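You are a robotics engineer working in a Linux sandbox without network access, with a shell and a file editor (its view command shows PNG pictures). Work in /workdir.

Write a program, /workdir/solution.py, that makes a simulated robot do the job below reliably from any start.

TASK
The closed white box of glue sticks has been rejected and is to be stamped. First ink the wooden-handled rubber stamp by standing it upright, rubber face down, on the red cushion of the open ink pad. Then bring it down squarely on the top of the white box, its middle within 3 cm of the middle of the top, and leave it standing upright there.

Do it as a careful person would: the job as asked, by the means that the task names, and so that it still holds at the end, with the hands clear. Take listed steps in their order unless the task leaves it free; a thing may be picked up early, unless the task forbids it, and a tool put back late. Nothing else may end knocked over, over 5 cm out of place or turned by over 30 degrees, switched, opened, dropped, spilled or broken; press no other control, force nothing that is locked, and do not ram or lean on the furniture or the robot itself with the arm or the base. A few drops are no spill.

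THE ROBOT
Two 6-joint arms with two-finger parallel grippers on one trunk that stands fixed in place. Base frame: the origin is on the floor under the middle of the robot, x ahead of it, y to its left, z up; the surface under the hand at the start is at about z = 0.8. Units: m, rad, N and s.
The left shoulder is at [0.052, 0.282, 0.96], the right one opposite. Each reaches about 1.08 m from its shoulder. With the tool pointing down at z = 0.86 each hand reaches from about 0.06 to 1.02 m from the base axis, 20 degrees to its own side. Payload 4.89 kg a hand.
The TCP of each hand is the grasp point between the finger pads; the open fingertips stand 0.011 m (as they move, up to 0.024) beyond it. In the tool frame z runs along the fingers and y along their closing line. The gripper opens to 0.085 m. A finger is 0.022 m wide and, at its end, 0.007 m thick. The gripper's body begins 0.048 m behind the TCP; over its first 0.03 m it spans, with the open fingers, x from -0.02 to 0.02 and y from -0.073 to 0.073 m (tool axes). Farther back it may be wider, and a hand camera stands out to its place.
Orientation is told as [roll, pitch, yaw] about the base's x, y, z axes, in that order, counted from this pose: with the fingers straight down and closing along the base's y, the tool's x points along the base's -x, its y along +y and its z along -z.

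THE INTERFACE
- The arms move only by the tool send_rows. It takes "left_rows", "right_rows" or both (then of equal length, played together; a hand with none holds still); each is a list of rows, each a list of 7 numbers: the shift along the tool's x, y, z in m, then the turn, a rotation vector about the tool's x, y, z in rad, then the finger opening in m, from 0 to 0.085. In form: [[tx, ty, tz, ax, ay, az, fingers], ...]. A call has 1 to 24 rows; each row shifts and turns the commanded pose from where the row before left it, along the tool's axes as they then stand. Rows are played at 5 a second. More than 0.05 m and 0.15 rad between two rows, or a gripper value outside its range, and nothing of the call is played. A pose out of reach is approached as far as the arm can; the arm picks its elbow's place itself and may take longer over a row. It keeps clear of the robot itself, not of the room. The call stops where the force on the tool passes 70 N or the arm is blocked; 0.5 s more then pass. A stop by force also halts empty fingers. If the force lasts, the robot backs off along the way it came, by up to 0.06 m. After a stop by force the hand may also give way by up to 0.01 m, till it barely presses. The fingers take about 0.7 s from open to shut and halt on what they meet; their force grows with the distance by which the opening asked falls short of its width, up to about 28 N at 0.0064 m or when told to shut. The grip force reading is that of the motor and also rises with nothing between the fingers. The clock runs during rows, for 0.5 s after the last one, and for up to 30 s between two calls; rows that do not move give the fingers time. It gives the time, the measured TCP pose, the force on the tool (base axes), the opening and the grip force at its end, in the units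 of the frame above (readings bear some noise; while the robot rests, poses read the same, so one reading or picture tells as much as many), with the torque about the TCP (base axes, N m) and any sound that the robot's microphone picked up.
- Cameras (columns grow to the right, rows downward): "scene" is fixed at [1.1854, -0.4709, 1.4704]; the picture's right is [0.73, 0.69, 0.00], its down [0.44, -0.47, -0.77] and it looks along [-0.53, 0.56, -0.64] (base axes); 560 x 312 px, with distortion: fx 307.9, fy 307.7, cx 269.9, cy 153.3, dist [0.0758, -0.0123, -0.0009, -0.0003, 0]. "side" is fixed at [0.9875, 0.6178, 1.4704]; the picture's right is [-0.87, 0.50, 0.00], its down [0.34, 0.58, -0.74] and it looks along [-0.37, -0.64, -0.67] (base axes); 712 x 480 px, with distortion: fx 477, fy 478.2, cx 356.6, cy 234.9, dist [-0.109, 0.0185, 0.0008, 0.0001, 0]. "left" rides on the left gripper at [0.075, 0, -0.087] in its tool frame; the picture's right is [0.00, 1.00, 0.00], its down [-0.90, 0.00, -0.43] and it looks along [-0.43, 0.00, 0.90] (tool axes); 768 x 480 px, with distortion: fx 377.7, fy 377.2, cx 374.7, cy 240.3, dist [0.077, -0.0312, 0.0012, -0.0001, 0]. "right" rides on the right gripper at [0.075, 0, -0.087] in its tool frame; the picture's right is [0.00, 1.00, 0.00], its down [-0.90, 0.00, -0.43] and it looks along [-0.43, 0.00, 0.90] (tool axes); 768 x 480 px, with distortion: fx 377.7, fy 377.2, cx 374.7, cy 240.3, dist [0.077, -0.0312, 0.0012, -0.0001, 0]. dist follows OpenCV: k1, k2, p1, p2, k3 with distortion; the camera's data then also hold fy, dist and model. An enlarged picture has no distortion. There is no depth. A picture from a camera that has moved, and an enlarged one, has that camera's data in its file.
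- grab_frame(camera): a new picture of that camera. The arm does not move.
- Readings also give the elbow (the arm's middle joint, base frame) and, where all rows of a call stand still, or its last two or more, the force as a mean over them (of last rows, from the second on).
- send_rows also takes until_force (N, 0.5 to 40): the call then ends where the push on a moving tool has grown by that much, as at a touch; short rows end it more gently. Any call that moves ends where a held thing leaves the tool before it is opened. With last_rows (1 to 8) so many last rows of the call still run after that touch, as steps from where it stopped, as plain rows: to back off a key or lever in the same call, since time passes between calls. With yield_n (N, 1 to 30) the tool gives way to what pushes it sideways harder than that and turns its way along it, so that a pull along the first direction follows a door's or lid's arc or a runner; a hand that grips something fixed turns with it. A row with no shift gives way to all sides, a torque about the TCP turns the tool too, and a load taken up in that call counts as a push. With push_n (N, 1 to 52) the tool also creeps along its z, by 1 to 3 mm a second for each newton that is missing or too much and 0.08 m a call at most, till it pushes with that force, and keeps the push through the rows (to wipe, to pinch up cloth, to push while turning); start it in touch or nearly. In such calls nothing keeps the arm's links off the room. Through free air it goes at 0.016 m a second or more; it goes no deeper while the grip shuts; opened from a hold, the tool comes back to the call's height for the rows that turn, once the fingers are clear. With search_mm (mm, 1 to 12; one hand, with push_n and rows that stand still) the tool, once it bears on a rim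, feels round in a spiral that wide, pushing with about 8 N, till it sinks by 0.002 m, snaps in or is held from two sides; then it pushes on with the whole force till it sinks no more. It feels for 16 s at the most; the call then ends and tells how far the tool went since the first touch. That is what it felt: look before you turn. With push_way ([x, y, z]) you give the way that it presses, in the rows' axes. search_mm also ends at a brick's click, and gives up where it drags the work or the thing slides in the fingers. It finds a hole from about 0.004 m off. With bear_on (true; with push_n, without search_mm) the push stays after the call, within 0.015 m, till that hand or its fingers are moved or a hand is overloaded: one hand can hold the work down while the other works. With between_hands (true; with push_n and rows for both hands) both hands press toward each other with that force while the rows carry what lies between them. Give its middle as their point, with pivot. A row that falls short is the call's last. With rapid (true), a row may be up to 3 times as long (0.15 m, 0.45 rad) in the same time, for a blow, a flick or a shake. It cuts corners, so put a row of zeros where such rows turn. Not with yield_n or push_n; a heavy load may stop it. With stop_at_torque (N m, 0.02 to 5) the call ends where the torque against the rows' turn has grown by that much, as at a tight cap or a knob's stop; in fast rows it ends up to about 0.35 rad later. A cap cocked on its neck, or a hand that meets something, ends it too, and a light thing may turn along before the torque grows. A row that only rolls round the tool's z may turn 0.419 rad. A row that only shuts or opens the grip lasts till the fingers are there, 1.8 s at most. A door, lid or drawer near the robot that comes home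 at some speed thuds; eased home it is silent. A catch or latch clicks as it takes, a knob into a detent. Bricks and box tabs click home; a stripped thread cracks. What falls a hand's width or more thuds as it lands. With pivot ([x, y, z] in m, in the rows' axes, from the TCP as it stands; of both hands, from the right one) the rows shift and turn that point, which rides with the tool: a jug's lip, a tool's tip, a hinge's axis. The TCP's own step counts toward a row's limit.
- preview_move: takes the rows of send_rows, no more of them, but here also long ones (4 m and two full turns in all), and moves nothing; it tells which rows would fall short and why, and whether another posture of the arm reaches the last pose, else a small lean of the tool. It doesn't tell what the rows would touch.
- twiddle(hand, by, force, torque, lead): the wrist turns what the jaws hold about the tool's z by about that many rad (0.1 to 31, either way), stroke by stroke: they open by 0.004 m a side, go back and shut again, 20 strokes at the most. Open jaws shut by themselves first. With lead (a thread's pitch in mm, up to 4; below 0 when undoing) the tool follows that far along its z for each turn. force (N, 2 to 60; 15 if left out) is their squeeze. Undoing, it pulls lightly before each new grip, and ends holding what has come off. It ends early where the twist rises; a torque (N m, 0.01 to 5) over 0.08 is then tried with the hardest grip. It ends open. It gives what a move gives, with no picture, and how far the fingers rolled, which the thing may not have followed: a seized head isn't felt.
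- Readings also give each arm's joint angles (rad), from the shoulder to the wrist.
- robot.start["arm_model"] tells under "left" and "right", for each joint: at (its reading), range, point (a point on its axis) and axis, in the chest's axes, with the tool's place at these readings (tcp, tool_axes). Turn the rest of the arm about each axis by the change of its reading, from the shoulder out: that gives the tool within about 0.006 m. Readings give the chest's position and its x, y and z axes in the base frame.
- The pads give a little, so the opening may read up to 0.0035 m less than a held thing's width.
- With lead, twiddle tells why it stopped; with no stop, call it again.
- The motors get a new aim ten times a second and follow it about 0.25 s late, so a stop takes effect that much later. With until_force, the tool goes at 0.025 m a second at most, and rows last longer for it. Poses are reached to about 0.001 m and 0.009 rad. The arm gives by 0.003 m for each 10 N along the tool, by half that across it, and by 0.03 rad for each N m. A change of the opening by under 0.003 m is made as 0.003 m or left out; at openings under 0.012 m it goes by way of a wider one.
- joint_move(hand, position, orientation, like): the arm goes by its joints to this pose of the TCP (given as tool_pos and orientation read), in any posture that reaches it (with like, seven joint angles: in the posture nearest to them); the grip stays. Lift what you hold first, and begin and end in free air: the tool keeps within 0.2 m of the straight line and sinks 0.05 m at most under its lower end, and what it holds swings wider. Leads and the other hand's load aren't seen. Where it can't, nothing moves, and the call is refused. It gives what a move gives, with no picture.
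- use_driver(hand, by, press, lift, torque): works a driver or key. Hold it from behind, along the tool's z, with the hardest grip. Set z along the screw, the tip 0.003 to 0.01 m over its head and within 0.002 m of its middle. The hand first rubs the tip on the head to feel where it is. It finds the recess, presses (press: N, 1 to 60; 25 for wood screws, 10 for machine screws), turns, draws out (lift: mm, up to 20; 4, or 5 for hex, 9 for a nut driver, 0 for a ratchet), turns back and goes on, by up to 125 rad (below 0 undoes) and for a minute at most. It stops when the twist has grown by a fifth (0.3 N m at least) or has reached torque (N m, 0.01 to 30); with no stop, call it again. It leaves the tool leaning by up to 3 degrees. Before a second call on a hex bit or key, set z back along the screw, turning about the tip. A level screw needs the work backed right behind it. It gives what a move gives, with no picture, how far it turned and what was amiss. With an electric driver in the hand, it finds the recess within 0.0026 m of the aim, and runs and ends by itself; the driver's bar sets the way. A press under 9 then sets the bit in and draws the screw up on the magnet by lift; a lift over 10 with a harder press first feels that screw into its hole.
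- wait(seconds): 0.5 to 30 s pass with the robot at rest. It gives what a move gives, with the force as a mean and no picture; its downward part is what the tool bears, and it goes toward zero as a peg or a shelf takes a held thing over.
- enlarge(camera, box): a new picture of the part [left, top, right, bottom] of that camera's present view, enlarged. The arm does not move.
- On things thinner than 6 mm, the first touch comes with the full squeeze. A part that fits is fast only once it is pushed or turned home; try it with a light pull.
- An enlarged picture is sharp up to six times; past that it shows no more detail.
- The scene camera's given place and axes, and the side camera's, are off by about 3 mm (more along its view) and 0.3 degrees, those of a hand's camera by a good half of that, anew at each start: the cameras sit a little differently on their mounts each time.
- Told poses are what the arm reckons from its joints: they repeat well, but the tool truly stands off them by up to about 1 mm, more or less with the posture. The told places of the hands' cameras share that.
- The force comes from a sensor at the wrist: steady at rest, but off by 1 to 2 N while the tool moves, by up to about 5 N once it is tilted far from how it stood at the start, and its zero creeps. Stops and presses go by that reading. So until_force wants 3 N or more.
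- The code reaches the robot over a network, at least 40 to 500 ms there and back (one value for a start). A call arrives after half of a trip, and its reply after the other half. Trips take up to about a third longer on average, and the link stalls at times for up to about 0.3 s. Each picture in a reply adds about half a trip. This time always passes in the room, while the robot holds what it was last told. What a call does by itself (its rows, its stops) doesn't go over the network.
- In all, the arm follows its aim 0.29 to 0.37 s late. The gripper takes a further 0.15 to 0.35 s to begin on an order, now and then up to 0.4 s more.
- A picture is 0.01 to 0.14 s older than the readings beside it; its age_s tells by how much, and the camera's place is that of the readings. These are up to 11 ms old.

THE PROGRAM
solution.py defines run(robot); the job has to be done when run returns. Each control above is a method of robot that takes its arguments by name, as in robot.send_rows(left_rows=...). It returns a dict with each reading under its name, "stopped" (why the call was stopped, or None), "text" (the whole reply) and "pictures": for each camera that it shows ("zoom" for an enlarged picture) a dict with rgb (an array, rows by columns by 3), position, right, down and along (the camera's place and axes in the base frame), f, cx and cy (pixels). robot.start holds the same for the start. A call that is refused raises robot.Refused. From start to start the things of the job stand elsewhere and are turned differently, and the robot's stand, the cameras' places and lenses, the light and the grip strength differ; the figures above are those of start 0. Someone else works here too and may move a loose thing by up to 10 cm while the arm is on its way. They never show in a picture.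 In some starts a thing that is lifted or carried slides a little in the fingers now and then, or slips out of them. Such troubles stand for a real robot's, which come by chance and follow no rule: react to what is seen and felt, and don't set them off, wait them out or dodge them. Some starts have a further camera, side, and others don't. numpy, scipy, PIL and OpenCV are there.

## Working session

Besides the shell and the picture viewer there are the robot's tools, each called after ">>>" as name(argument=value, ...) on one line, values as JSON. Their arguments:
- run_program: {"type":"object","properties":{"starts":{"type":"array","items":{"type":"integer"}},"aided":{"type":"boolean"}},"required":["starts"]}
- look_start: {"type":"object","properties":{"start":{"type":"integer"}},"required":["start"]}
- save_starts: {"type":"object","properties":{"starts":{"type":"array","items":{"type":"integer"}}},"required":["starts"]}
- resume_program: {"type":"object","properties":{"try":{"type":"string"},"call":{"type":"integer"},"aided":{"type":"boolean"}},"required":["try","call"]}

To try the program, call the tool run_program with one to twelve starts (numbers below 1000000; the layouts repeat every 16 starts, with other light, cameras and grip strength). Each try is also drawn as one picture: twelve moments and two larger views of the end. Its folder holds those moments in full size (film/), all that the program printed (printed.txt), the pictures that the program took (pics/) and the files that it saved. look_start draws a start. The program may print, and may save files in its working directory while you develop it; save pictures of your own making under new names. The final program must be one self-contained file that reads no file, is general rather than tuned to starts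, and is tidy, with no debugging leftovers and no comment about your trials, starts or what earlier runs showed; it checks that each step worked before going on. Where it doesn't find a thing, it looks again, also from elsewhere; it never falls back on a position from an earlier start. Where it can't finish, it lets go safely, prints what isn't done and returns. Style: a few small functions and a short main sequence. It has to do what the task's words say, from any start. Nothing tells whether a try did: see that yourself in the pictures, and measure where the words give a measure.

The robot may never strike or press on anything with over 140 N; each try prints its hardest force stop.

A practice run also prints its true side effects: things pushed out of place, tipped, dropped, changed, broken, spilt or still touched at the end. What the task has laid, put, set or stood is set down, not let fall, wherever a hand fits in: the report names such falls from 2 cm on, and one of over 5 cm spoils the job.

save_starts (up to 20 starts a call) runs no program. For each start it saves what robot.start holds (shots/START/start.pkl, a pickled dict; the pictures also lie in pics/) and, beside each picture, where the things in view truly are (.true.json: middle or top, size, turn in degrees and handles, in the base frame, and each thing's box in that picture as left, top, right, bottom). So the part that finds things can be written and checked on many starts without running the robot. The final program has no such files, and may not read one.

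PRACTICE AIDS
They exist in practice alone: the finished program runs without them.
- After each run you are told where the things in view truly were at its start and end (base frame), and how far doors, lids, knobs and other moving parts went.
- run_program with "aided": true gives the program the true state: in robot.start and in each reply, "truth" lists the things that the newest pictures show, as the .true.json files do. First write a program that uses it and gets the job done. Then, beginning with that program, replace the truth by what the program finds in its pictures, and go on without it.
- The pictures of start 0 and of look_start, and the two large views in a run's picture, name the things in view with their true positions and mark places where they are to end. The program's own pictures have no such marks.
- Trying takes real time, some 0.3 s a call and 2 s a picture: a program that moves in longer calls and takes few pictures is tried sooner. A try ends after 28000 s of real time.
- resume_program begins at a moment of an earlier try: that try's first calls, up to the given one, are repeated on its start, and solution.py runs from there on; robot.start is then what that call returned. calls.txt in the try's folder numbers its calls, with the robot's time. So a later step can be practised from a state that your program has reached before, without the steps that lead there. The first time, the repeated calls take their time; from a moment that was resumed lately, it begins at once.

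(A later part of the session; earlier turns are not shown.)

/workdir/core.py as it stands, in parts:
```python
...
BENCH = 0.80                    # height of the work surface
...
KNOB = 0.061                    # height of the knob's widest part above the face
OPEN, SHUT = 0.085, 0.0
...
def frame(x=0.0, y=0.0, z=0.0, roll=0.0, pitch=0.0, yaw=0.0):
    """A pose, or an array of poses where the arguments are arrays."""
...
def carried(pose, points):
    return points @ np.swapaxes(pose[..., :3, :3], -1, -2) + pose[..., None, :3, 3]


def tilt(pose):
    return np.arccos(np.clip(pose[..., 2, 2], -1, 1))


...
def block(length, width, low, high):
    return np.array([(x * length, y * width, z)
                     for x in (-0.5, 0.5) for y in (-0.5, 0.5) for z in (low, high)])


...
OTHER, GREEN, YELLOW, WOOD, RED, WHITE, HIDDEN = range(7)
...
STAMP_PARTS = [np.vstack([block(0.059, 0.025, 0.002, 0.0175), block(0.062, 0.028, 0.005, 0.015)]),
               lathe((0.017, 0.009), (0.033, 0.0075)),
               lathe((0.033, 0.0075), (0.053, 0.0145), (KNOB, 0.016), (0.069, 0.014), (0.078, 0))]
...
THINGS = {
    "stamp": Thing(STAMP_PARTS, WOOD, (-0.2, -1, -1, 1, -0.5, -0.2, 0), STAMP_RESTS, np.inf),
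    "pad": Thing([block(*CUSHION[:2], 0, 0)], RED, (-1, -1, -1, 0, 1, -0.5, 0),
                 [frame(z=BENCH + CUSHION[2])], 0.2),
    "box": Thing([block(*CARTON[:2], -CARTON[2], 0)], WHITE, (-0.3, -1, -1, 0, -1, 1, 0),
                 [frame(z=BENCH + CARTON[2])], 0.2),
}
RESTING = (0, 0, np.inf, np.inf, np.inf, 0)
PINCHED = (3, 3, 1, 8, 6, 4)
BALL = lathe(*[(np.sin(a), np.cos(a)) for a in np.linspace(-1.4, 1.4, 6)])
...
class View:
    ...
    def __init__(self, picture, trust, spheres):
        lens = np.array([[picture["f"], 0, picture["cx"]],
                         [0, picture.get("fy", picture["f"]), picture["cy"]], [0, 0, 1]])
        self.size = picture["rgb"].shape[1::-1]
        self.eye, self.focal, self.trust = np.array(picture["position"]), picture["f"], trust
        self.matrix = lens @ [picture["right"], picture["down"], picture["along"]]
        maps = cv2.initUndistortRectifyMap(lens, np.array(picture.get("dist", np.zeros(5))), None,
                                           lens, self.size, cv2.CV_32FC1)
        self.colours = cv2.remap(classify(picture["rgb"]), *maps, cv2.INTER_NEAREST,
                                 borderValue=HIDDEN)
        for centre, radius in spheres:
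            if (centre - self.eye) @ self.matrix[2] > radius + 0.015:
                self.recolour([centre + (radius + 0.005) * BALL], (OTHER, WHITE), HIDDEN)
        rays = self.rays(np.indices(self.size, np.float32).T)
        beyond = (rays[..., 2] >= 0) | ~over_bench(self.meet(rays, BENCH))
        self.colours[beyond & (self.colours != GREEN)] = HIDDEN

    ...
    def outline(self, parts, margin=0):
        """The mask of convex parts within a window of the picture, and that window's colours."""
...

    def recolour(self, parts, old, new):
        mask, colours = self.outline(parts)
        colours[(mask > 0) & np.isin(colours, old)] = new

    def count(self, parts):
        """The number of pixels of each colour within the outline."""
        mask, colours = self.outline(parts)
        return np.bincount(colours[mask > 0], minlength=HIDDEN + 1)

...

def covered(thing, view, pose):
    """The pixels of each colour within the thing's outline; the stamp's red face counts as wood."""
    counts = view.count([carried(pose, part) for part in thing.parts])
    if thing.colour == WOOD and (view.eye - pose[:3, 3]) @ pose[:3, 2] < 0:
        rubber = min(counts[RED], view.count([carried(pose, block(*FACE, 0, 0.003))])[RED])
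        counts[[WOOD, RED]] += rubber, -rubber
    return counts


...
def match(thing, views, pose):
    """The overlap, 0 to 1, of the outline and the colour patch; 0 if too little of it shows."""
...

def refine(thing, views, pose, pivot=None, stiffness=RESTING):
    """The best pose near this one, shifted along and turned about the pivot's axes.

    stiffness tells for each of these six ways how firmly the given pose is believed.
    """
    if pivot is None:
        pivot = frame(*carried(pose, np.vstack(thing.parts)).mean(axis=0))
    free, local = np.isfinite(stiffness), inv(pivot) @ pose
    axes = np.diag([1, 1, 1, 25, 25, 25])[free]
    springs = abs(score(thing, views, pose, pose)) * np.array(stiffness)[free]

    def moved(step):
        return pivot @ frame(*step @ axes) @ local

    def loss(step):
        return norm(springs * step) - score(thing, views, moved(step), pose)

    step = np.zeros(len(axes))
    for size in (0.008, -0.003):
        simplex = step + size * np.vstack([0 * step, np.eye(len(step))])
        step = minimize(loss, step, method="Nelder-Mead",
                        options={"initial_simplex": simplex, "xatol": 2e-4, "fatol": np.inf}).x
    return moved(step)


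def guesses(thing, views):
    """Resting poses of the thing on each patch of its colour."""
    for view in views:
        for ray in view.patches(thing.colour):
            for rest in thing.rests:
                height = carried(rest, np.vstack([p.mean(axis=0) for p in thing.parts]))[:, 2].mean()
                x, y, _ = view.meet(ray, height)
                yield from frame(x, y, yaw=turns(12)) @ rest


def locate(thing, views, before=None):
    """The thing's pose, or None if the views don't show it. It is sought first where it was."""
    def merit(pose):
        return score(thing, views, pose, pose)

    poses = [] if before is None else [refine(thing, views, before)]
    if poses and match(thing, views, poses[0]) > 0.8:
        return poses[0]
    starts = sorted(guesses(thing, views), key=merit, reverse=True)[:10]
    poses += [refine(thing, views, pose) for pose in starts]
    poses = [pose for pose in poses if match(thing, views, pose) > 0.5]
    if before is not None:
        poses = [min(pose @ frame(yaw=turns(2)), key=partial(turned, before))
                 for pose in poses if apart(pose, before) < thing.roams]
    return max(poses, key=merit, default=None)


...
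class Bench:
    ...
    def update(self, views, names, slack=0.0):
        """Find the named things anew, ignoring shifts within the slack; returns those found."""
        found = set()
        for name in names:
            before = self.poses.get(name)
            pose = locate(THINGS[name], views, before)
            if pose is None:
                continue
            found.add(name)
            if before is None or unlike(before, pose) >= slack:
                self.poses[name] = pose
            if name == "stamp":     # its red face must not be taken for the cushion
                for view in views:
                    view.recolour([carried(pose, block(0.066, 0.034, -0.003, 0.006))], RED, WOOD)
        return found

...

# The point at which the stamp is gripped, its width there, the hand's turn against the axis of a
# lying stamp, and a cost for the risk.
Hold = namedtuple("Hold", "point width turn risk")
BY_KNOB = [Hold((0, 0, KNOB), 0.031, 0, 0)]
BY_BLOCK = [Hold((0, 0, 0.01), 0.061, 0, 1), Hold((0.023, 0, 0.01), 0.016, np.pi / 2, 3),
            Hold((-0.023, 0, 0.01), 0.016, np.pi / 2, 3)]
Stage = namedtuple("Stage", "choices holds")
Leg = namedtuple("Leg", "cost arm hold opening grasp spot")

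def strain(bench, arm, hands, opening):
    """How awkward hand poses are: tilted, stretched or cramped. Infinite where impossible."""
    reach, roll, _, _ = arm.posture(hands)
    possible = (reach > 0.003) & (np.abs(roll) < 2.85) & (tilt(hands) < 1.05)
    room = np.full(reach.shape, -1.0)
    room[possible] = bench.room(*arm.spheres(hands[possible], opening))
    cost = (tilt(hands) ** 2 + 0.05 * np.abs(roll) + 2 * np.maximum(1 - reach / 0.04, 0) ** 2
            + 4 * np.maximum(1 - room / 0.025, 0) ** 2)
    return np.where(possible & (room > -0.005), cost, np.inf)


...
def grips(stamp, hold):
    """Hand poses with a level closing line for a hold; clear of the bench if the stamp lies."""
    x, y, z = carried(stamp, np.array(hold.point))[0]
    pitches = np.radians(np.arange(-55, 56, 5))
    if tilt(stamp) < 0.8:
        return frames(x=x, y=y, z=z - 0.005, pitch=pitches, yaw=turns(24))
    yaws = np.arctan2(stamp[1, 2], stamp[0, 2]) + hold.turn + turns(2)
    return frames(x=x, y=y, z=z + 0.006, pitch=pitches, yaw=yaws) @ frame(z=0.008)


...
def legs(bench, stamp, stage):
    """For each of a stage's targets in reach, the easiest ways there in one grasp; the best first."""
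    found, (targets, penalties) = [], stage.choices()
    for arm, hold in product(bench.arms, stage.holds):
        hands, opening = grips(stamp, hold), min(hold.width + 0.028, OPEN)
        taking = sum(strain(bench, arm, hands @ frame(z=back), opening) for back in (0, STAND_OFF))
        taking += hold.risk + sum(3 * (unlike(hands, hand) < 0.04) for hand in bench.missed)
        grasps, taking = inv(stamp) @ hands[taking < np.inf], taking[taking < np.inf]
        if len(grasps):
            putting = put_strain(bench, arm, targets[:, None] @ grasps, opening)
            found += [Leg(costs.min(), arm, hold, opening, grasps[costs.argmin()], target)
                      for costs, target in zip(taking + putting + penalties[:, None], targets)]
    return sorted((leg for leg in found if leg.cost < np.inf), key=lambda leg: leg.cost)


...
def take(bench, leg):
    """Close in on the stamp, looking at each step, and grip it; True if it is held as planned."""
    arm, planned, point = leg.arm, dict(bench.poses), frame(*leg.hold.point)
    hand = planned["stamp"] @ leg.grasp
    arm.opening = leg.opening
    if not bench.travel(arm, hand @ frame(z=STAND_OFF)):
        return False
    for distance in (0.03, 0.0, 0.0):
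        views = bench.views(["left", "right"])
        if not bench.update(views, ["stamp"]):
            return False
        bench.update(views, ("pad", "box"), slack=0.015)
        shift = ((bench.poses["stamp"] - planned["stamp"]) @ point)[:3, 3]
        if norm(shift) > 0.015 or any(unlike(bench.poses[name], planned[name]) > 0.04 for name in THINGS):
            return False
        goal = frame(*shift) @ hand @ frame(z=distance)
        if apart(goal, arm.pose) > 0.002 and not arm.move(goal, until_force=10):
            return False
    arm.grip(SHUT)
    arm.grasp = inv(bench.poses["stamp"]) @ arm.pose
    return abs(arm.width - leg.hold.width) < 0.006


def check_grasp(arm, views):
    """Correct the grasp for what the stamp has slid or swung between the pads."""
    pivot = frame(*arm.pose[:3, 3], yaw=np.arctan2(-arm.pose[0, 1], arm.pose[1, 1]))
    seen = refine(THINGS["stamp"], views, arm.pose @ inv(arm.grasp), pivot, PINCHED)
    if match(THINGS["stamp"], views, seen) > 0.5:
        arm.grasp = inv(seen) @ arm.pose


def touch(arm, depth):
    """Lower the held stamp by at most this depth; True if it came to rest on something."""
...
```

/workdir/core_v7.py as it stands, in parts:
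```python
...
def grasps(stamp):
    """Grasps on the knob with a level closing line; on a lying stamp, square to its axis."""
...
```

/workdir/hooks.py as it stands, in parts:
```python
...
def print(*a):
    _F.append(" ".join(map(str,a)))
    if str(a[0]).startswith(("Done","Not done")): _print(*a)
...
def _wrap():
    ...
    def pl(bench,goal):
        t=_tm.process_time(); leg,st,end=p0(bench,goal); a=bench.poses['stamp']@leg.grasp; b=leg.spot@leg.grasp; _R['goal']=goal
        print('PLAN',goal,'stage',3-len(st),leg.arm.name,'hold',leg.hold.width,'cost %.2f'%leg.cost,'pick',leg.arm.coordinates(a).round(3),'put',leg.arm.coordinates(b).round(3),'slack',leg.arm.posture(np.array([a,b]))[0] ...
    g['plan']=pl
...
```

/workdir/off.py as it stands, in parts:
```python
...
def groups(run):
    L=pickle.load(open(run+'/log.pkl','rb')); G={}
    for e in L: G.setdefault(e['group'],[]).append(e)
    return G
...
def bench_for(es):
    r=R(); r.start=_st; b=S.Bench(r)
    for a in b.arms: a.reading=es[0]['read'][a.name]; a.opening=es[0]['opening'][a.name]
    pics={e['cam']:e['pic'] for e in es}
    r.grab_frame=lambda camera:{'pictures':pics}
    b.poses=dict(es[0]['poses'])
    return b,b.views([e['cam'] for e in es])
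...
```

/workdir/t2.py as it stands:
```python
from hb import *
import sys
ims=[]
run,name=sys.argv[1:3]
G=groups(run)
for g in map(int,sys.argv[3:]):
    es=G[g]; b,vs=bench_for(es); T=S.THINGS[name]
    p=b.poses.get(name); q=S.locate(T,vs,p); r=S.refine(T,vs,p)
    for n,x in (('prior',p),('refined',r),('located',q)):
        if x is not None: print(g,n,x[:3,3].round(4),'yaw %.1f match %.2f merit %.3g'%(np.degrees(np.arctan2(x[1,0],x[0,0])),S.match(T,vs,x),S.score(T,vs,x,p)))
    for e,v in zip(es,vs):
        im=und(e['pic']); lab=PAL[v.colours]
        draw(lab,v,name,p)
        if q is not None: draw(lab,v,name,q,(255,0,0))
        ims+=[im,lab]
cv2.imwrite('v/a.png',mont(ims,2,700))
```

```bash
cd /workdir && python t2.py runs/011_start1708 pad 10 11 && python - <<'E'
import cv2
im=cv2.imread('/workdir/v/a.png'); print(im.shape)
cv2.imwrite('/workdir/v/a.png',im[:1320])
E
```

```text
10 prior [1.0893 0.179  0.814 ] yaw 103.9 match 0.72 merit 0.00832
10 refined [1.088  0.1815 0.814 ] yaw 106.6 match 0.77 merit 0.0091
10 located [1.088  0.1811 0.814 ] yaw 106.6 match 0.77 merit 0.00912
11 prior [1.1124 0.1657 0.814 ] yaw 16.4 match 0.38 merit 0.000519
11 refined [1.1089 0.1626 0.814 ] yaw 14.4 match 0.41 merit 0.00103
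11 located [1.0879 0.178  0.814 ] yaw -72.8 match 0.75 merit 0.00532
(2826, 1400, 3)
```

View /workdir/v/a.png

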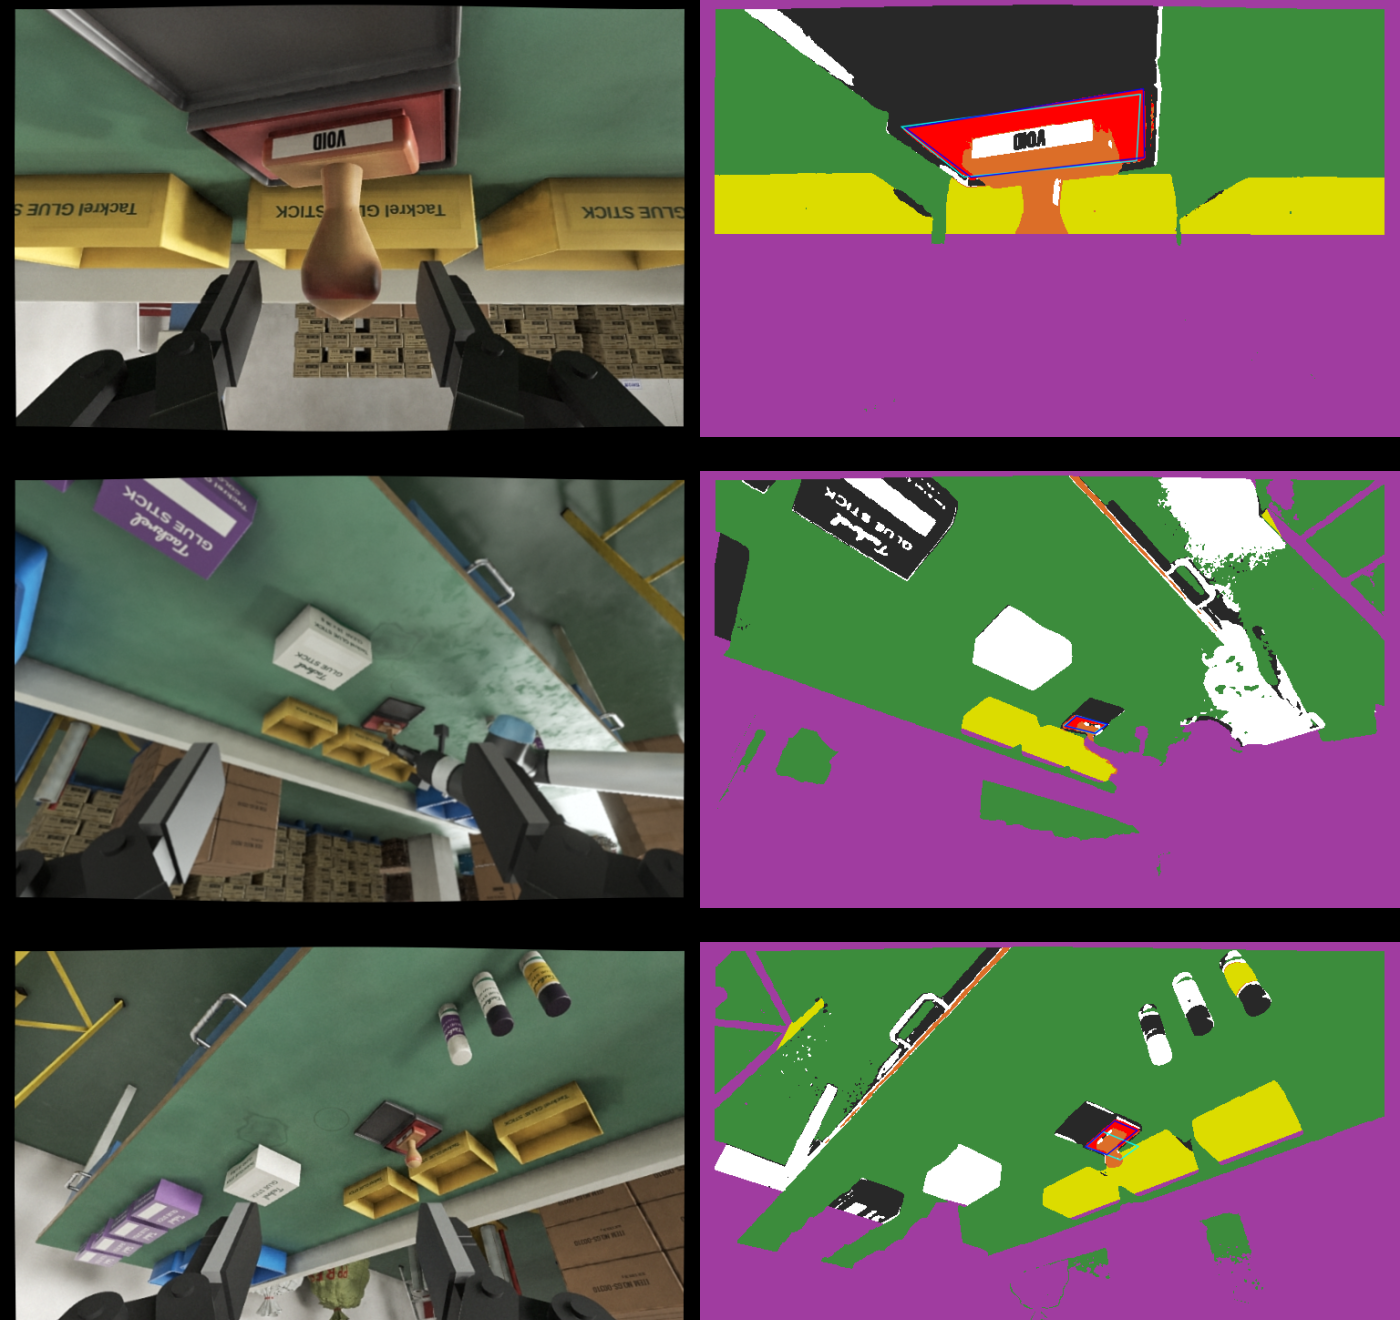

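```bash
cd /workdir && cat > t12.py <<'E'
from hb import *
import glob,sys
I=np.inf
def knob(t):
    c=np.array(t['centre']); ax=np.array(t['handles'][0])-c; ax/=norm(ax); h=ax[:2]/norm(ax[:2]); tl=np.radians(t['tilt']); z=np.r_[h*np.sin(tl),np.cos(tl)]
    return c+0.022*z,c-0.029*z
V={'rest':S.RESTING,'l.5':(0,0,.5,.5,.5,0),'l1':(0,0,1,1,1,0),'l2':(0,0,2,2,2,0),'l4':(0,0,4,4,4,0)}
E={k:[] for k in V}; T=S.THINGS['stamp']
for r in sorted(glob.glob('runs/011*'))+['runs/009_start12']:
    for g,es in groups(r).items():
        t=es[-1]['truth'].get('stamp')
        if not t or t['tilt']<45 or any('hand' in e for e in es): continue
        b,vs=bench_for(es); p=S.locate(T,vs,None)
        if p is None: print(r,g,'none'); continue
        k,bl=knob(t); line=''
        for n,st in V.items():
            q=S.refine(T,vs,p,None,st); e=np.r_[(q@S.frame(z=.061))[:3,3]-k,(q@S.frame(z=.01))[:3,3]-bl]*1000
            E[n].append(e); line+=' | %s k%4.1f z%5.1f b%4.1f m%.2f'%(n,norm(e[:3]),e[2],norm(e[3:]),S.match(T,vs,q))
        print(r[-4:],'%2d'%g,len(vs),'%3d'%t['tilt'],line)
for n,e in E.items():
    e=np.array(e); print(n,'knob',np.percentile(norm(e[:,:3],axis=1),[50,90,100]).round(1),'kz',np.percentile(abs(e[:,2]),[50,90,100]).round(1),'block',np.percentile(norm(e[:,3:],axis=1),[50,90,100]).round(1))
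E
python t12.py
```

```text
1700 12 4  89  | rest k 3.1 z -0.4 b 3.0 m0.86 | l.5 k 2.9 z -1.2 b 2.6 m0.87 | l1 k 2.5 z -0.5 b 2.5 m0.87 | l2 k 2.6 z -0.6 b 2.7 m0.87 | l4 k 2.6 z -0.4 b 2.7 m0.87
1701  5 4 107  | rest k 1.0 z  0.4 b14.5 m0.77 | l.5 k 3.6 z  0.2 b 8.7 m0.83 | l1 k 3.7 z  0.1 b 8.9 m0.82 | l2 k 3.0 z  0.0 b 7.9 m0.84 | l4 k 3.0 z -0.2 b 9.3 m0.82
1701  6 2 107  | rest k14.7 z 14.4 b 1.4 m0.80 | l.5 k 3.5 z  0.1 b 4.7 m0.91 | l1 k 3.5 z  0.2 b 4.7 m0.91 | l2 k 4.3 z -0.1 b 5.6 m0.90 | l4 k 2.7 z  1.2 b 3.9 m0.91
1701  7 2 107  | rest k14.7 z 14.4 b 1.6 m0.79 | l.5 k 3.3 z  1.0 b 4.2 m0.89 | l1 k 3.1 z  1.0 b 3.8 m0.90 | l2 k 2.9 z  1.5 b 3.5 m0.89 | l4 k 2.7 z  1.5 b 3.4 m0.90
1701  8 2 107  | rest k14.5 z 14.4 b 2.0 m0.76 | l.5 k 3.9 z  1.3 b 4.0 m0.91 | l1 k 4.7 z  0.7 b 4.7 m0.91 | l2 k 3.8 z  1.4 b 3.9 m0.91 | l4 k 3.5 z  1.8 b 3.5 m0.91
1701  9 4 107  | rest k 1.7 z  0.4 b14.7 m0.77 | l.5 k 1.8 z -1.0 b 7.9 m0.84 | l1 k 1.8 z -1.0 b 7.9 m0.84 | l2 k 2.7 z  0.5 b 5.9 m0.85 | l4 k 3.2 z -0.2 b 6.9 m0.85
1701 10 2 107  | rest k14.7 z 14.4 b 0.7 m0.80 | l.5 k 3.9 z -0.3 b 5.7 m0.91 | l1 k 4.0 z  0.2 b 5.2 m0.90 | l2 k 3.9 z  0.3 b 6.0 m0.91 | l4 k 3.1 z  1.3 b 4.9 m0.91
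1701 11 2 107  | rest k14.6 z 14.4 b 0.6 m0.78 | l.5 k 4.0 z  0.0 b 4.8 m0.90 | l1 k 2.9 z  1.1 b 3.7 m0.90 | l2 k 3.7 z  0.5 b 4.4 m0.89 | l4 k 2.6 z  2.0 b 2.6 m0.90
1701 12 2 107  | rest k14.5 z 14.4 b 1.5 m0.76 | l.5 k 4.9 z  0.1 b 4.8 m0.91 | l1 k 4.4 z  0.6 b 4.4 m0.91 | l2 k 3.0 z  1.8 b 2.9 m0.91 | l4 k 2.9 z  2.5 b 2.1 m0.91
1701 13 4 108  | rest k 0.8 z  0.8 b15.4 m0.76 | l.5 k 2.3 z  0.4 b 7.0 m0.85 | l1 k 2.2 z  0.6 b 7.0 m0.85 | l2 k 1.9 z  0.1 b 7.3 m0.84 | l4 k 1.8 z  1.3 b 7.2 m0.84
1701 14 2 108  | rest k 2.2 z  0.8 b15.0 m0.77 | l.5 k 1.8 z  0.1 b 4.8 m0.90 | l1 k 1.4 z -0.0 b 4.9 m0.90 | l2 k 1.6 z -0.4 b 5.0 m0.90 | l4 k 1.6 z  0.1 b 5.0 m0.90
1701 15 2 108  | rest k33.8 z 15.2 b33.8 m0.71 | l.5 k69.7 z 45.8 b70.8 m0.76 | l1 k67.0 z 34.2 b69.3 m0.75 | l2 k68.8 z 37.7 b71.1 m0.75 | l4 k69.4 z 41.6 b71.4 m0.75
1701 16 4 108  | rest k 1.4 z  0.8 b15.8 m0.75 | l.5 k 1.4 z -1.3 b 8.5 m0.84 | l1 k 2.4 z -0.6 b 7.5 m0.84 | l2 k 1.8 z  0.5 b 7.7 m0.84 | l4 k 1.4 z  0.4 b 7.4 m0.84
1701 17 2 108  | rest k14.9 z 14.8 b 2.5 m0.84 | l.5 k 6.8 z  6.5 b 3.8 m0.86 | l1 k 7.5 z  7.4 b 3.7 m0.86 | l2 k 8.2 z  8.0 b 3.5 m0.86 | l4 k10.1 z 10.0 b 3.5 m0.86
1701 18 2 108  | rest k14.8 z 14.8 b 3.7 m0.83 | l.5 k 9.1 z  9.0 b 3.5 m0.86 | l1 k 8.7 z  8.6 b 3.6 m0.86 | l2 k10.3 z 10.3 b 3.2 m0.85 | l4 k12.6 z 12.5 b 3.1 m0.84
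1701 19 2 108  | rest k 1.2 z  0.8 b15.3 m0.74 | l.5 k10.2 z 10.1 b 6.2 m0.87 | l1 k10.2 z 10.2 b 6.4 m0.87 | l2 k 7.4 z  7.3 b 1.9 m0.82 | l4 k 7.1 z  7.0 b 2.5 m0.82
1701 32 4  89  | rest k 1.6 z -0.4 b 2.0 m0.85 | l.5 k 2.7 z -1.4 b 3.3 m0.86 | l1 k 3.5 z -2.5 b 3.5 m0.86 | l2 k 2.6 z -1.3 b 3.2 m0.87 | l4 k 2.5 z -1.0 b 2.9 m0.86
1701 33 2  89  | rest k 3.3 z -0.4 b 3.1 m0.90 | l.5 k 4.3 z -1.3 b 4.2 m0.91 | l1 k 4.0 z -1.3 b 4.0 m0.91 | l2 k 4.2 z -1.2 b 4.0 m0.91 | l4 k 3.6 z -0.6 b 3.3 m0.90
1701 34 2  89  | rest k 4.7 z -0.4 b 4.8 m0.91 | l.5 k 4.5 z -0.3 b 4.7 m0.91 | l1 k 4.7 z -0.4 b 4.8 m0.91 | l2 k 4.6 z -0.3 b 4.7 m0.91 | l4 k 4.7 z -0.4 b 4.8 m0.91
1701 35 2  89  | rest k 5.8 z -0.4 b 5.9 m0.86 | l.5 k 3.5 z  2.1 b 4.3 m0.90 | l1 k 3.9 z  1.3 b 4.8 m0.90 | l2 k 3.9 z  1.3 b 4.7 m0.90 | l4 k 4.1 z  0.9 b 5.0 m0.90
1701 39 4  89  | rest k 2.6 z -0.4 b 1.7 m0.87 | l.5 k 2.7 z -0.6 b 1.8 m0.87 | l1 k 2.7 z -0.3 b 1.6 m0.87 | l2 k 2.5 z -0.3 b 1.7 m0.87 | l4 k 2.6 z -0.3 b 1.7 m0.87
1701 40 2  89  | rest k 3.2 z -0.4 b 3.8 m0.91 | l.5 k 3.2 z -0.4 b 3.8 m0.91 | l1 k 3.2 z -0.6 b 3.6 m0.91 | l2 k 3.1 z -0.6 b 3.7 m0.91 | l4 k 3.2 z -0.4 b 3.8 m0.91
1701 41 2  89  | rest k 5.1 z -0.4 b 5.4 m0.90 | l.5 k 4.2 z -0.2 b 4.6 m0.91 | l1 k 4.3 z -0.1 b 4.7 m0.91 | l2 k 3.2 z  0.6 b 4.0 m0.91 | l4 k 3.1 z  0.2 b 3.9 m0.91
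1701 42 2  89  | rest k 6.3 z -0.4 b 6.5 m0.84 | l.5 k 3.2 z  1.9 b 5.3 m0.90 | l1 k 3.6 z  1.8 b 5.5 m0.90 | l2 k 3.6 z  1.7 b 5.4 m0.90 | l4 k 4.2 z  1.4 b 5.9 m0.90
1706 12 4 113  | rest k 1.9 z  1.0 b 3.4 m0.87 | l.5 k 3.4 z -3.1 b 2.9 m0.91 | l1 k 3.5 z -3.5 b 3.8 m0.91 | l2 k 4.0 z -3.8 b 4.2 m0.91 | l4 k 3.2 z -3.1 b 4.3 m0.91
1706 13 2 113  | rest k 4.5 z  1.0 b 4.4 m0.90 | l.5 k 4.2 z  0.8 b 4.2 m0.95 | l1 k 4.2 z -0.2 b 3.8 m0.95 | l2 k 3.7 z  0.6 b 3.8 m0.95 | l4 k 4.6 z  2.8 b 4.6 m0.95
1706 14 2 113  | rest k110.6 z  1.0 b110.3 m0.86 | l.5 k128.6 z  2.7 b124.6 m0.82 | l1 k121.9 z  2.2 b119.7 m0.83 | l2 k120.2 z  4.4 b118.8 m0.83 | l4 k120.6 z  3.7 b116.3 m0.81
1706 15 2 113  | rest k97.3 z  1.0 b96.7 m0.70 | l.5 k126.7 z-20.6 b113.8 m0.88 | l1 k126.7 z-20.4 b114.3 m0.88 | l2 k131.3 z-19.4 b116.0 m0.87 | l4 k121.3 z-18.0 b113.3 m0.87
1706 16 4 113  | rest k 1.9 z  1.0 b 3.6 m0.88 | l.5 k 3.5 z -3.5 b 4.0 m0.92 | l1 k 3.9 z -3.9 b 4.3 m0.92 | l2 k 3.7 z -3.5 b 4.2 m0.92 | l4 k 3.3 z -3.2 b 4.3 m0.92
1706 17 2 113  | rest k 2.7 z  1.0 b 3.6 m0.89 | l.5 k 3.8 z  2.6 b 4.2 m0.95 | l1 k 3.8 z  2.7 b 4.4 m0.96 | l2 k 3.6 z  2.4 b 3.9 m0.95 | l4 k 3.6 z  2.5 b 3.8 m0.95
1706 18 2 113  | rest k 2.7 z  1.0 b 3.6 m0.91 | l.5 k 4.6 z  3.6 b 5.1 m0.96 | l1 k 4.4 z  3.4 b 4.9 m0.96 | l2 k 3.9 z  3.0 b 4.2 m0.96 | l4 k 3.3 z  2.4 b 3.6 m0.96
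1706 19 2 113  | rest k 2.2 z  1.0 b 3.9 m0.92 | l.5 k 3.9 z  2.9 b 4.2 m0.97 | l1 k 3.7 z  2.7 b 4.2 m0.96 | l2 k 3.9 z  2.9 b 4.2 m0.97 | l4 k 3.9 z  2.9 b 4.5 m0.97
1706 20 4 113  | rest k 2.3 z  1.0 b 4.0 m0.87 | l.5 k 3.3 z -3.2 b 3.3 m0.92 | l1 k 3.7 z -3.7 b 4.1 m0.92 | l2 k 3.5 z -3.4 b 3.6 m0.92 | l4 k 2.8 z -2.8 b 3.4 m0.91
1706 21 2 113  | rest k 3.8 z  1.0 b 3.9 m0.89 | l.5 k 2.4 z -1.1 b 2.6 m0.91 | l1 k 2.3 z -1.0 b 2.6 m0.92 | l2 k 2.4 z -1.2 b 2.5 m0.92 | l4 k 2.0 z -0.5 b 2.1 m0.92
1706 22 2 113  | rest k 3.3 z  1.0 b 3.7 m0.87 | l.5 k 2.3 z -0.4 b 2.4 m0.90 | l1 k 2.4 z -0.4 b 2.4 m0.89 | l2 k 2.4 z -0.3 b 2.4 m0.89 | l4 k 2.4 z -0.3 b 2.5 m0.90
1706 23 2 113  | rest k 3.1 z  1.0 b 3.8 m0.84 | l.5 k 2.5 z -0.1 b 1.9 m0.87 | l1 k 2.6 z -0.1 b 1.9 m0.87 | l2 k 2.8 z -0.2 b 2.0 m0.87 | l4 k 2.4 z  0.1 b 2.2 m0.88
1706 24 4  89  | rest k 0.9 z -0.4 b 1.2 m0.87 | l.5 k 3.4 z -3.0 b 3.3 m0.91 | l1 k 3.1 z -2.7 b 4.0 m0.91 | l2 k 2.4 z -1.9 b 3.2 m0.91 | l4 k 3.1 z -2.6 b 3.5 m0.91
1706 25 2  89  | rest k 2.0 z -0.4 b 1.3 m0.94 | l.5 k 3.8 z -3.2 b 2.0 m0.95 | l1 k 3.5 z -2.7 b 1.6 m0.94 | l2 k 3.0 z -2.1 b 1.7 m0.94 | l4 k 2.4 z -1.3 b 1.2 m0.94
1706 26 2  89  | rest k 2.3 z -0.4 b 1.5 m0.93 | l.5 k 2.8 z -1.8 b 1.4 m0.94 | l1 k 2.6 z -1.4 b 1.3 m0.94 | l2 k 2.4 z -1.1 b 1.4 m0.94 | l4 k 2.3 z -0.5 b 1.6 m0.93
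1706 27 2  89  | rest k 2.5 z -0.4 b 1.8 m0.93 | l.5 k 3.0 z -2.0 b 1.8 m0.94 | l1 k 2.7 z -1.8 b 1.9 m0.94 | l2 k 2.9 z -1.6 b 2.0 m0.94 | l4 k 3.0 z -1.9 b 1.7 m0.94
1708 15 4 101  | rest k 2.6 z  1.2 b10.8 m0.75 | l.5 k 2.6 z -0.6 b 4.8 m0.88 | l1 k 2.0 z -0.5 b 4.8 m0.88 | l2 k 3.7 z -1.1 b 5.0 m0.87 | l4 k 3.1 z -0.7 b 5.1 m0.88
1708 16 2 101  | rest k 4.5 z  1.2 b10.2 m0.82 | l.5 k 0.6 z  0.0 b 3.0 m0.96 | l1 k 0.6 z  0.3 b 2.9 m0.96 | l2 k 1.0 z -0.0 b 2.9 m0.96 | l4 k 1.1 z  0.1 b 2.9 m0.96
1708 17 2 101  | rest k 4.3 z  1.2 b15.8 m0.83 | l.5 k 0.5 z  0.2 b 2.8 m0.96 | l1 k 0.6 z  0.1 b 2.8 m0.96 | l2 k 0.5 z  0.1 b 2.9 m0.96 | l4 k 2.3 z -0.7 b 4.1 m0.94
1708 18 4 101  | rest k 3.3 z  1.2 b10.0 m0.76 | l.5 k 3.9 z -0.5 b 4.5 m0.88 | l1 k 3.9 z -0.2 b 4.4 m0.88 | l2 k 3.9 z -0.3 b 4.3 m0.88 | l4 k 4.0 z -0.3 b 4.3 m0.88
1711 12 4  99  | rest k 8.8 z -7.1 b 4.3 m0.84 | l.5 k 7.3 z -6.0 b 4.2 m0.84 | l1 k 7.9 z -6.5 b 4.3 m0.84 | l2 k 8.2 z -6.7 b 4.3 m0.84 | l4 k 8.3 z -6.8 b 4.2 m0.84
1711 13 2  99  | rest k 7.6 z -7.1 b 3.6 m0.84 | l.5 k 4.5 z -4.3 b 3.5 m0.85 | l1 k 5.0 z -4.8 b 3.4 m0.85 | l2 k 5.3 z -5.2 b 3.3 m0.85 | l4 k 5.5 z -5.3 b 3.4 m0.85
1711 14 2  99  | rest k 7.9 z -7.1 b 3.4 m0.85 | l.5 k 5.1 z -4.8 b 3.3 m0.87 | l1 k 5.5 z -4.2 b 5.1 m0.87 | l2 k 5.7 z -4.4 b 4.8 m0.87 | l4 k 6.7 z -5.6 b 4.3 m0.87
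1711 15 2  99  | rest k 8.0 z -7.1 b 3.5 m0.89 | l.5 k 6.0 z -5.0 b 3.9 m0.91 | l1 k 5.7 z -5.1 b 3.4 m0.90 | l2 k 7.2 z -6.0 b 3.9 m0.91 | l4 k 7.2 z -6.1 b 3.8 m0.91
1711 16 4  98  | rest k 8.5 z -7.5 b 2.9 m0.84 | l.5 k 8.2 z -7.3 b 2.7 m0.84 | l1 k 7.9 z -7.1 b 2.7 m0.84 | l2 k 8.3 z -7.3 b 3.0 m0.84 | l4 k 8.0 z -7.3 b 2.6 m0.84
1711 17 2  98  | rest k 8.0 z -7.5 b 5.3 m0.82 | l.5 k 4.4 z -1.9 b 7.3 m0.85 | l1 k 4.6 z -2.1 b 7.1 m0.85 | l2 k 4.5 z -2.2 b 7.1 m0.86 | l4 k 4.8 z -3.4 b 6.8 m0.85
1711 18 2  98  | rest k 7.9 z -7.5 b 5.4 m0.82 | l.5 k 3.7 z -0.9 b 5.7 m0.87 | l1 k 4.2 z -1.9 b 5.2 m0.87 | l2 k 3.6 z -3.3 b10.3 m0.84 | l4 k 4.0 z -2.0 b 5.4 m0.87
1711 19 2  98  | rest k 8.1 z -7.5 b 5.8 m0.86 | l.5 k 4.5 z -2.2 b 6.6 m0.89 | l1 k 4.6 z -2.1 b 6.5 m0.89 | l2 k 4.7 z -2.4 b 6.8 m0.89 | l4 k 4.7 z -2.7 b 6.4 m0.89
1711 20 4  99  | rest k 8.4 z -7.1 b 3.9 m0.84 | l.5 k 6.8 z -6.1 b 4.0 m0.84 | l1 k 5.2 z -4.7 b 3.6 m0.85 | l2 k 7.5 z -6.5 b 3.9 m0.84 | l4 k 7.7 z -6.6 b 3.9 m0.84
1711 21 2  99  | rest k 7.8 z -7.1 b 1.7 m0.90 | l.5 k 5.6 z -5.3 b 2.9 m0.91 | l1 k 6.1 z -5.8 b 2.8 m0.92 | l2 k 7.4 z -6.9 b 3.5 m0.91 | l4 k 7.4 z -6.8 b 3.4 m0.91
1711 22 2  99  | rest k 8.0 z -7.1 b 2.3 m0.88 | l.5 k 5.8 z -5.4 b 2.4 m0.91 | l1 k 5.8 z -5.3 b 2.2 m0.91 | l2 k 5.9 z -5.5 b 2.4 m0.91 | l4 k 6.5 z -5.9 b 2.4 m0.90
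1711 23 2  99  | rest k 8.8 z -7.6 b22.8 m0.83 | l.5 k 4.0 z -3.6 b17.7 m0.85 | l1 k 4.6 z -4.2 b18.7 m0.84 | l2 k 5.2 z -4.6 b19.0 m0.84 | l4 k 6.0 z -5.3 b19.7 m0.84
1711 27 4 108  | rest k 3.5 z  1.2 b 3.6 m0.85 | l.5 k 5.0 z -2.8 b 3.5 m0.87 | l1 k 2.9 z -1.8 b 2.5 m0.87 | l2 k 2.6 z -1.5 b 2.3 m0.87 | l4 k 2.9 z -1.7 b 2.4 m0.87
1711 28 2 108  | rest k 2.8 z  1.2 b 2.5 m0.89 | l.5 k 7.4 z -7.1 b 2.4 m0.92 | l1 k 7.3 z -7.0 b 2.3 m0.92 | l2 k 6.5 z -6.3 b 2.2 m0.92 | l4 k 2.9 z -2.1 b 2.4 m0.91
1711 29 2 108  | rest k 2.7 z  1.2 b 2.4 m0.89 | l.5 k 7.9 z -7.7 b 2.9 m0.92 | l1 k 7.8 z -7.7 b 2.8 m0.92 | l2 k 6.9 z -6.8 b 2.7 m0.92 | l4 k 3.4 z -2.8 b 2.3 m0.91
1711 30 2 108  | rest k 2.4 z  1.2 b 2.1 m0.87 | l.5 k 7.3 z -7.1 b 3.4 m0.91 | l1 k 6.4 z -6.2 b 3.1 m0.91 | l2 k 6.3 z -6.1 b 3.1 m0.91 | l4 k 5.5 z -5.2 b 2.9 m0.91
rt12  1 2  89  | rest k 3.0 z -0.4 b 3.0 m0.87 | l.5 k 3.0 z -0.4 b 3.0 m0.87 | l1 k 3.1 z -0.4 b 3.1 m0.87 | l2 k 3.0 z -0.4 b 3.0 m0.87 | l4 k 3.3 z -2.2 b 2.8 m0.87
rt12  2 2  89  | rest k 3.7 z -0.4 b 3.9 m0.89 | l.5 k 0.7 z -0.0 b 2.6 m0.91 | l1 k 1.3 z -0.0 b 3.1 m0.91 | l2 k 1.3 z -0.9 b 2.7 m0.90 | l4 k 1.7 z -1.5 b 2.4 m0.90
rt12  3 2  89  | rest k 2.8 z -0.4 b 3.1 m0.90 | l.5 k 2.4 z -1.9 b 2.5 m0.92 | l1 k 2.3 z -2.2 b 2.6 m0.91 | l2 k 1.3 z -0.7 b 2.5 m0.92 | l4 k 1.0 z -0.3 b 2.8 m0.92
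rt12  4 2  89  | rest k 4.6 z -0.4 b 1.9 m0.95 | l.5 k 4.9 z -1.6 b 1.7 m0.95 | l1 k 4.3 z -0.9 b 1.9 m0.95 | l2 k 4.3 z -0.9 b 1.8 m0.95 | l4 k 3.9 z -0.7 b 1.9 m0.95
rt12  5 2  89  | rest k 3.0 z -0.4 b 2.8 m0.86 | l.5 k 3.7 z -2.9 b 3.6 m0.84 | l1 k 3.7 z -2.9 b 3.6 m0.84 | l2 k 3.2 z -1.6 b 2.9 m0.87 | l4 k 2.8 z -0.3 b 2.8 m0.87
rt12  6 2  89  | rest k 1.2 z -0.4 b 1.6 m0.87 | l.5 k 3.1 z -2.6 b 2.1 m0.87 | l1 k 2.9 z -2.6 b 1.4 m0.88 | l2 k 3.0 z -2.7 b 1.5 m0.88 | l4 k 3.0 z -2.8 b 1.3 m0.88
rt12  7 2  89  | rest k 1.1 z -0.4 b 1.9 m0.85 | l.5 k 3.2 z -2.9 b 1.8 m0.86 | l1 k 3.2 z -3.0 b 1.4 m0.86 | l2 k 2.9 z -2.7 b 1.5 m0.86 | l4 k 2.8 z -2.6 b 1.6 m0.86
rt12  8 2  89  | rest k 0.8 z -0.4 b 1.7 m0.82 | l.5 k 4.0 z -3.9 b 0.9 m0.86 | l1 k 4.5 z -4.4 b 1.0 m0.85 | l2 k 4.3 z -4.2 b 1.8 m0.85 | l4 k 4.0 z -3.8 b 1.6 m0.85
rt12  9 2  89  | rest k 1.9 z -0.4 b 2.9 m0.94 | l.5 k 1.5 z -0.2 b 2.8 m0.95 | l1 k 1.4 z -0.1 b 2.9 m0.95 | l2 k 1.7 z -0.4 b 3.0 m0.95 | l4 k 1.8 z -0.4 b 3.0 m0.94
rt12 10 2  89  | rest k 2.6 z -0.4 b 2.8 m0.95 | l.5 k 2.0 z  1.2 b 1.9 m0.96 | l1 k 1.9 z  1.0 b 1.9 m0.96 | l2 k 1.9 z  0.9 b 2.0 m0.96 | l4 k 1.8 z  0.7 b 2.0 m0.96
rt12 11 2  89  | rest k 2.4 z -0.4 b 2.7 m0.94 | l.5 k 2.0 z  1.2 b 1.9 m0.95 | l1 k 1.9 z  1.2 b 1.9 m0.95 | l2 k 2.3 z  0.9 b 2.4 m0.95 | l4 k 2.6 z  0.5 b 2.8 m0.95
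rt12 12 2  89  | rest k 2.7 z -0.4 b 2.8 m0.95 | l.5 k 1.6 z  0.9 b 1.7 m0.96 | l1 k 2.6 z  0.1 b 2.8 m0.96 | l2 k 2.4 z  0.2 b 2.6 m0.96 | l4 k 2.6 z  0.2 b 2.7 m0.96
rest knob [  3.3  14.7 110.6] kz [ 1.  14.4 15.2] block [  3.6  15.2 110.3]
l.5 knob [  3.8   7.4 128.6] kz [ 1.9  7.  45.8] block [  3.7   7.3 124.6]
l1 knob [  3.7   7.8 126.7] kz [ 1.8  6.9 34.2] block [  3.7   7.1 119.7]
l2 knob [  3.6   7.5 131.3] kz [ 1.5  6.8 37.7] block [  3.5   7.2 118.8]
l4 knob [  3.2   7.7 121.3] kz [ 1.8  6.8 41.6] block [  3.4   6.9 116.3]
```

```bash
cd /workdir && python - <<'E'
s=open('core.py').read()
def rep(a,b):
    global s
    assert s.count(a)==1,(s.count(a),a)
    s=s.replace(a,b)
rep('''PINCHED = (3, 3, 1, 8, 6, 4)''','''LEANING = (0, 0, 4, 4, 4, 0)
PINCHED = (3, 3, 1, 8, 6, 4)''')
rep('''def refine(thing, views, pose, pivot=None, stiffness=RESTING):
    """The best pose near this one, shifted along and turned about the pivot's axes.

    stiffness tells for each of these six ways how firmly the given pose is believed.
    """
    if pivot is None:
        pivot = frame(*carried(pose, np.vstack(thing.parts)).mean(axis=0))
''','''def refine(thing, views, pose, pivot, stiffness):
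    """The best pose near this one, shifted along and turned about the pivot's axes.

    stiffness tells for each of these six ways how firmly the given pose is believed.
    """
''')
rep('''def guesses(thing, views):''','''def settle(thing, views, pose):
    """The best pose near this one for a thing at rest: level if it stands, else leaning freely."""
    middle = frame(*carried(pose, np.vstack(thing.parts)).mean(axis=0))
    return refine(thing, views, pose, middle, STANDING if tilt(pose) < 0.01 else LEANING)


def guesses(thing, views):''')
rep("RESTING = (0","STANDING = (0")
rep("[refine(thing, views, before)]","[settle(thing, views, before)]")
rep("[refine(thing, views, pose) for pose in starts]","[settle(thing, views, pose) for pose in starts]")
rep('''                self.recolour([centre + (radius + 0.005) * BALL], (OTHER, WHITE), HIDDEN)
''','''                self.hide([centre + (radius + 0.005) * BALL], (OTHER, WHITE))
''')
rep('''    def recolour(self, parts, old, new):
        mask, colours = self.outline(parts)
        colours[(mask > 0) & np.isin(colours, old)] = new
''','''    def hide(self, parts, kinds):
        mask, colours = self.outline(parts)
        colours[(mask > 0) & np.isin(colours, kinds)] = HIDDEN
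''')
rep('''            if name == "stamp":     # its red face must not be taken for the cushion
                for view in views:
                    view.recolour([carried(pose, block(0.066, 0.034, -0.003, 0.006))], RED, WOOD)
''','''            if name == "stamp":
                hide_stamp(views, pose)
''')
rep('''def covered(thing, view, pose):''','''def hide_stamp(views, pose):
    """Keep the stamp's red face and white label from being taken for the cushion or the box."""
    for view in views:
        view.hide([carried(pose, block(0.062, 0.028, 0, 0.0175))], (RED, WHITE, OTHER))


def covered(thing, view, pose):''')
rep('''        arm.grasp = inv(seen) @ arm.pose

''','''        arm.grasp = inv(seen) @ arm.pose
    hide_stamp(views, arm.pose @ inv(arm.grasp))

''')
rep('''# The point at which the stamp is gripped, its width there, the hand's turn against the axis of a
# lying stamp, and a cost for the risk.
Hold = namedtuple("Hold", "point width turn risk")
BY_KNOB = [Hold((0, 0, KNOB), 0.031, 0, 0)]
BY_BLOCK = [Hold((0, 0, 0.01), 0.061, 0, 1), Hold((0.023, 0, 0.01), 0.016, np.pi / 2, 3),
            Hold((-0.023, 0, 0.01), 0.016, np.pi / 2, 3)]
''','''# The part and the point at which the stamp is gripped, the hand's turn against the axis of a
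# lying stamp, and a cost for the risk.
Hold = namedtuple("Hold", "part point turn risk")
BY_KNOB = [Hold(STAMP_PARTS[2], (0, 0, KNOB), 0, 0)]
BY_BLOCK = [Hold(STAMP_PARTS[0], (x, 0, 0.01), turn, risk)
            for x, turn, risk in ((0, 0, 1), (0.023, np.pi / 2, 3), (-0.023, np.pi / 2, 3))]
''')
rep('"cost arm hold opening grasp spot"','"cost arm point width opening grasp spot"')
rep("(tilt(hands) < 1.05)","(tilt(hands) < 1.12)")
rep("z=z + 0.006, pitch","z=max(z, BENCH + 0.016) + 0.006, pitch")
rep('''        hands, opening = grips(stamp, hold), min(hold.width + 0.028, OPEN)
''','''        hands = grips(stamp, hold)
        width = np.ptp(carried(stamp, hold.part) @ hands[0, :3, 1])
        opening = min(width + 0.028, OPEN)
''')
rep("Leg(costs.min(), arm, hold, opening, grasps[costs.argmin()], target)","Leg(costs.min(), arm, hold.point, width, opening, grasps[costs.argmin()], target)")
rep("frame(*leg.hold.point)","frame(*leg.point)")
rep("abs(arm.width - leg.hold.width) < 0.006","abs(arm.width - leg.width) < 0.007")
open('core.py','w').write(s)
s=open('hooks.py').read()
rep("'hold',leg.hold.width","'hold',leg.point,'%.3f'%leg.width")
open('hooks.py','w').write(s)
E
sed -i 's/S.refine(T,vs,p)/S.settle(T,vs,p)/' t2.py; cat mc.py | head -40
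```

```text
from hb import *
import sys,time,pickle
def benches():
    B={}
    for r in sorted(glob.glob('runs/00[67]*')):
        s=int(r.split('start')[1])
        es=groups(r)[1]; b,vs=bench_for(es); b.update(vs,S.THINGS); b.map_clutter(vs); B[s]=dict(poses=dict(b.poses),dist=b.distances,truth=es[-1]['truth'])
    return B
if not os.path.exists('benches.pkl'): pickle.dump(benches(),open('benches.pkl','wb'))
B=pickle.load(open('benches.pkl','rb'))
def mk(s):
    r=R(); r.start=data.start(0); b=S.Bench(r); b.poses=dict(B[s]['poses']); b.distances=B[s]['dist']; return b
def samples(n,seed=0):
    rng=np.random.default_rng(seed)
    out=[]
    while len(out)<n:
        s=rng.choice(list(B)); P=B[s]['poses']; goal=rng.choice(['pad','box'])
        a,c=(P['stamp'],P['pad']) if goal=='pad' else (P['pad'],P['box'])
        xy=a[:2,3]+rng.random()*(c-a)[:2,3]+rng.normal(0,0.035,2)
        p=S.frame(*xy,yaw=rng.random()*6.283)@S.STAMP_RESTS[1]
        pts=S.carried(p,np.vstack(S.STAMP_PARTS))
        gb=S.gap(P['box'],0.14,0.115,pts); gp=S.gap(P['pad'],0.11,0.072,pts)
        if gb.max()<0.005: p=S.frame(z=0.06)@p
        elif gb.min()==0: continue
        elif S.gap(P['pad'],0.11,0.072,p[None,:3,3]).max()==0: p=S.frame(z=0.016)@p
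        elif gp.min()==0: continue
        out.append((s,goal,p))
    return out
def run(sm):
    res=[]
    for s,goal,p in sm:
        b=mk(s); b.poses['stamp']=p; t=time.time()
        try:
            leg,_,d=S.plan(b,goal); k='direct' if d is True else 'upright' if S.tilt(leg.spot)<0.3 else 'lying'+str((S.BY_KNOB+S.BY_BLOCK).index(leg.hold))
        except S.Stuck: k='FAIL'
        res.append((k,time.time()-t))
    return res
if __name__=='__main__':
    from collections import Counter
    sm=samples(150); res=run(sm)
```

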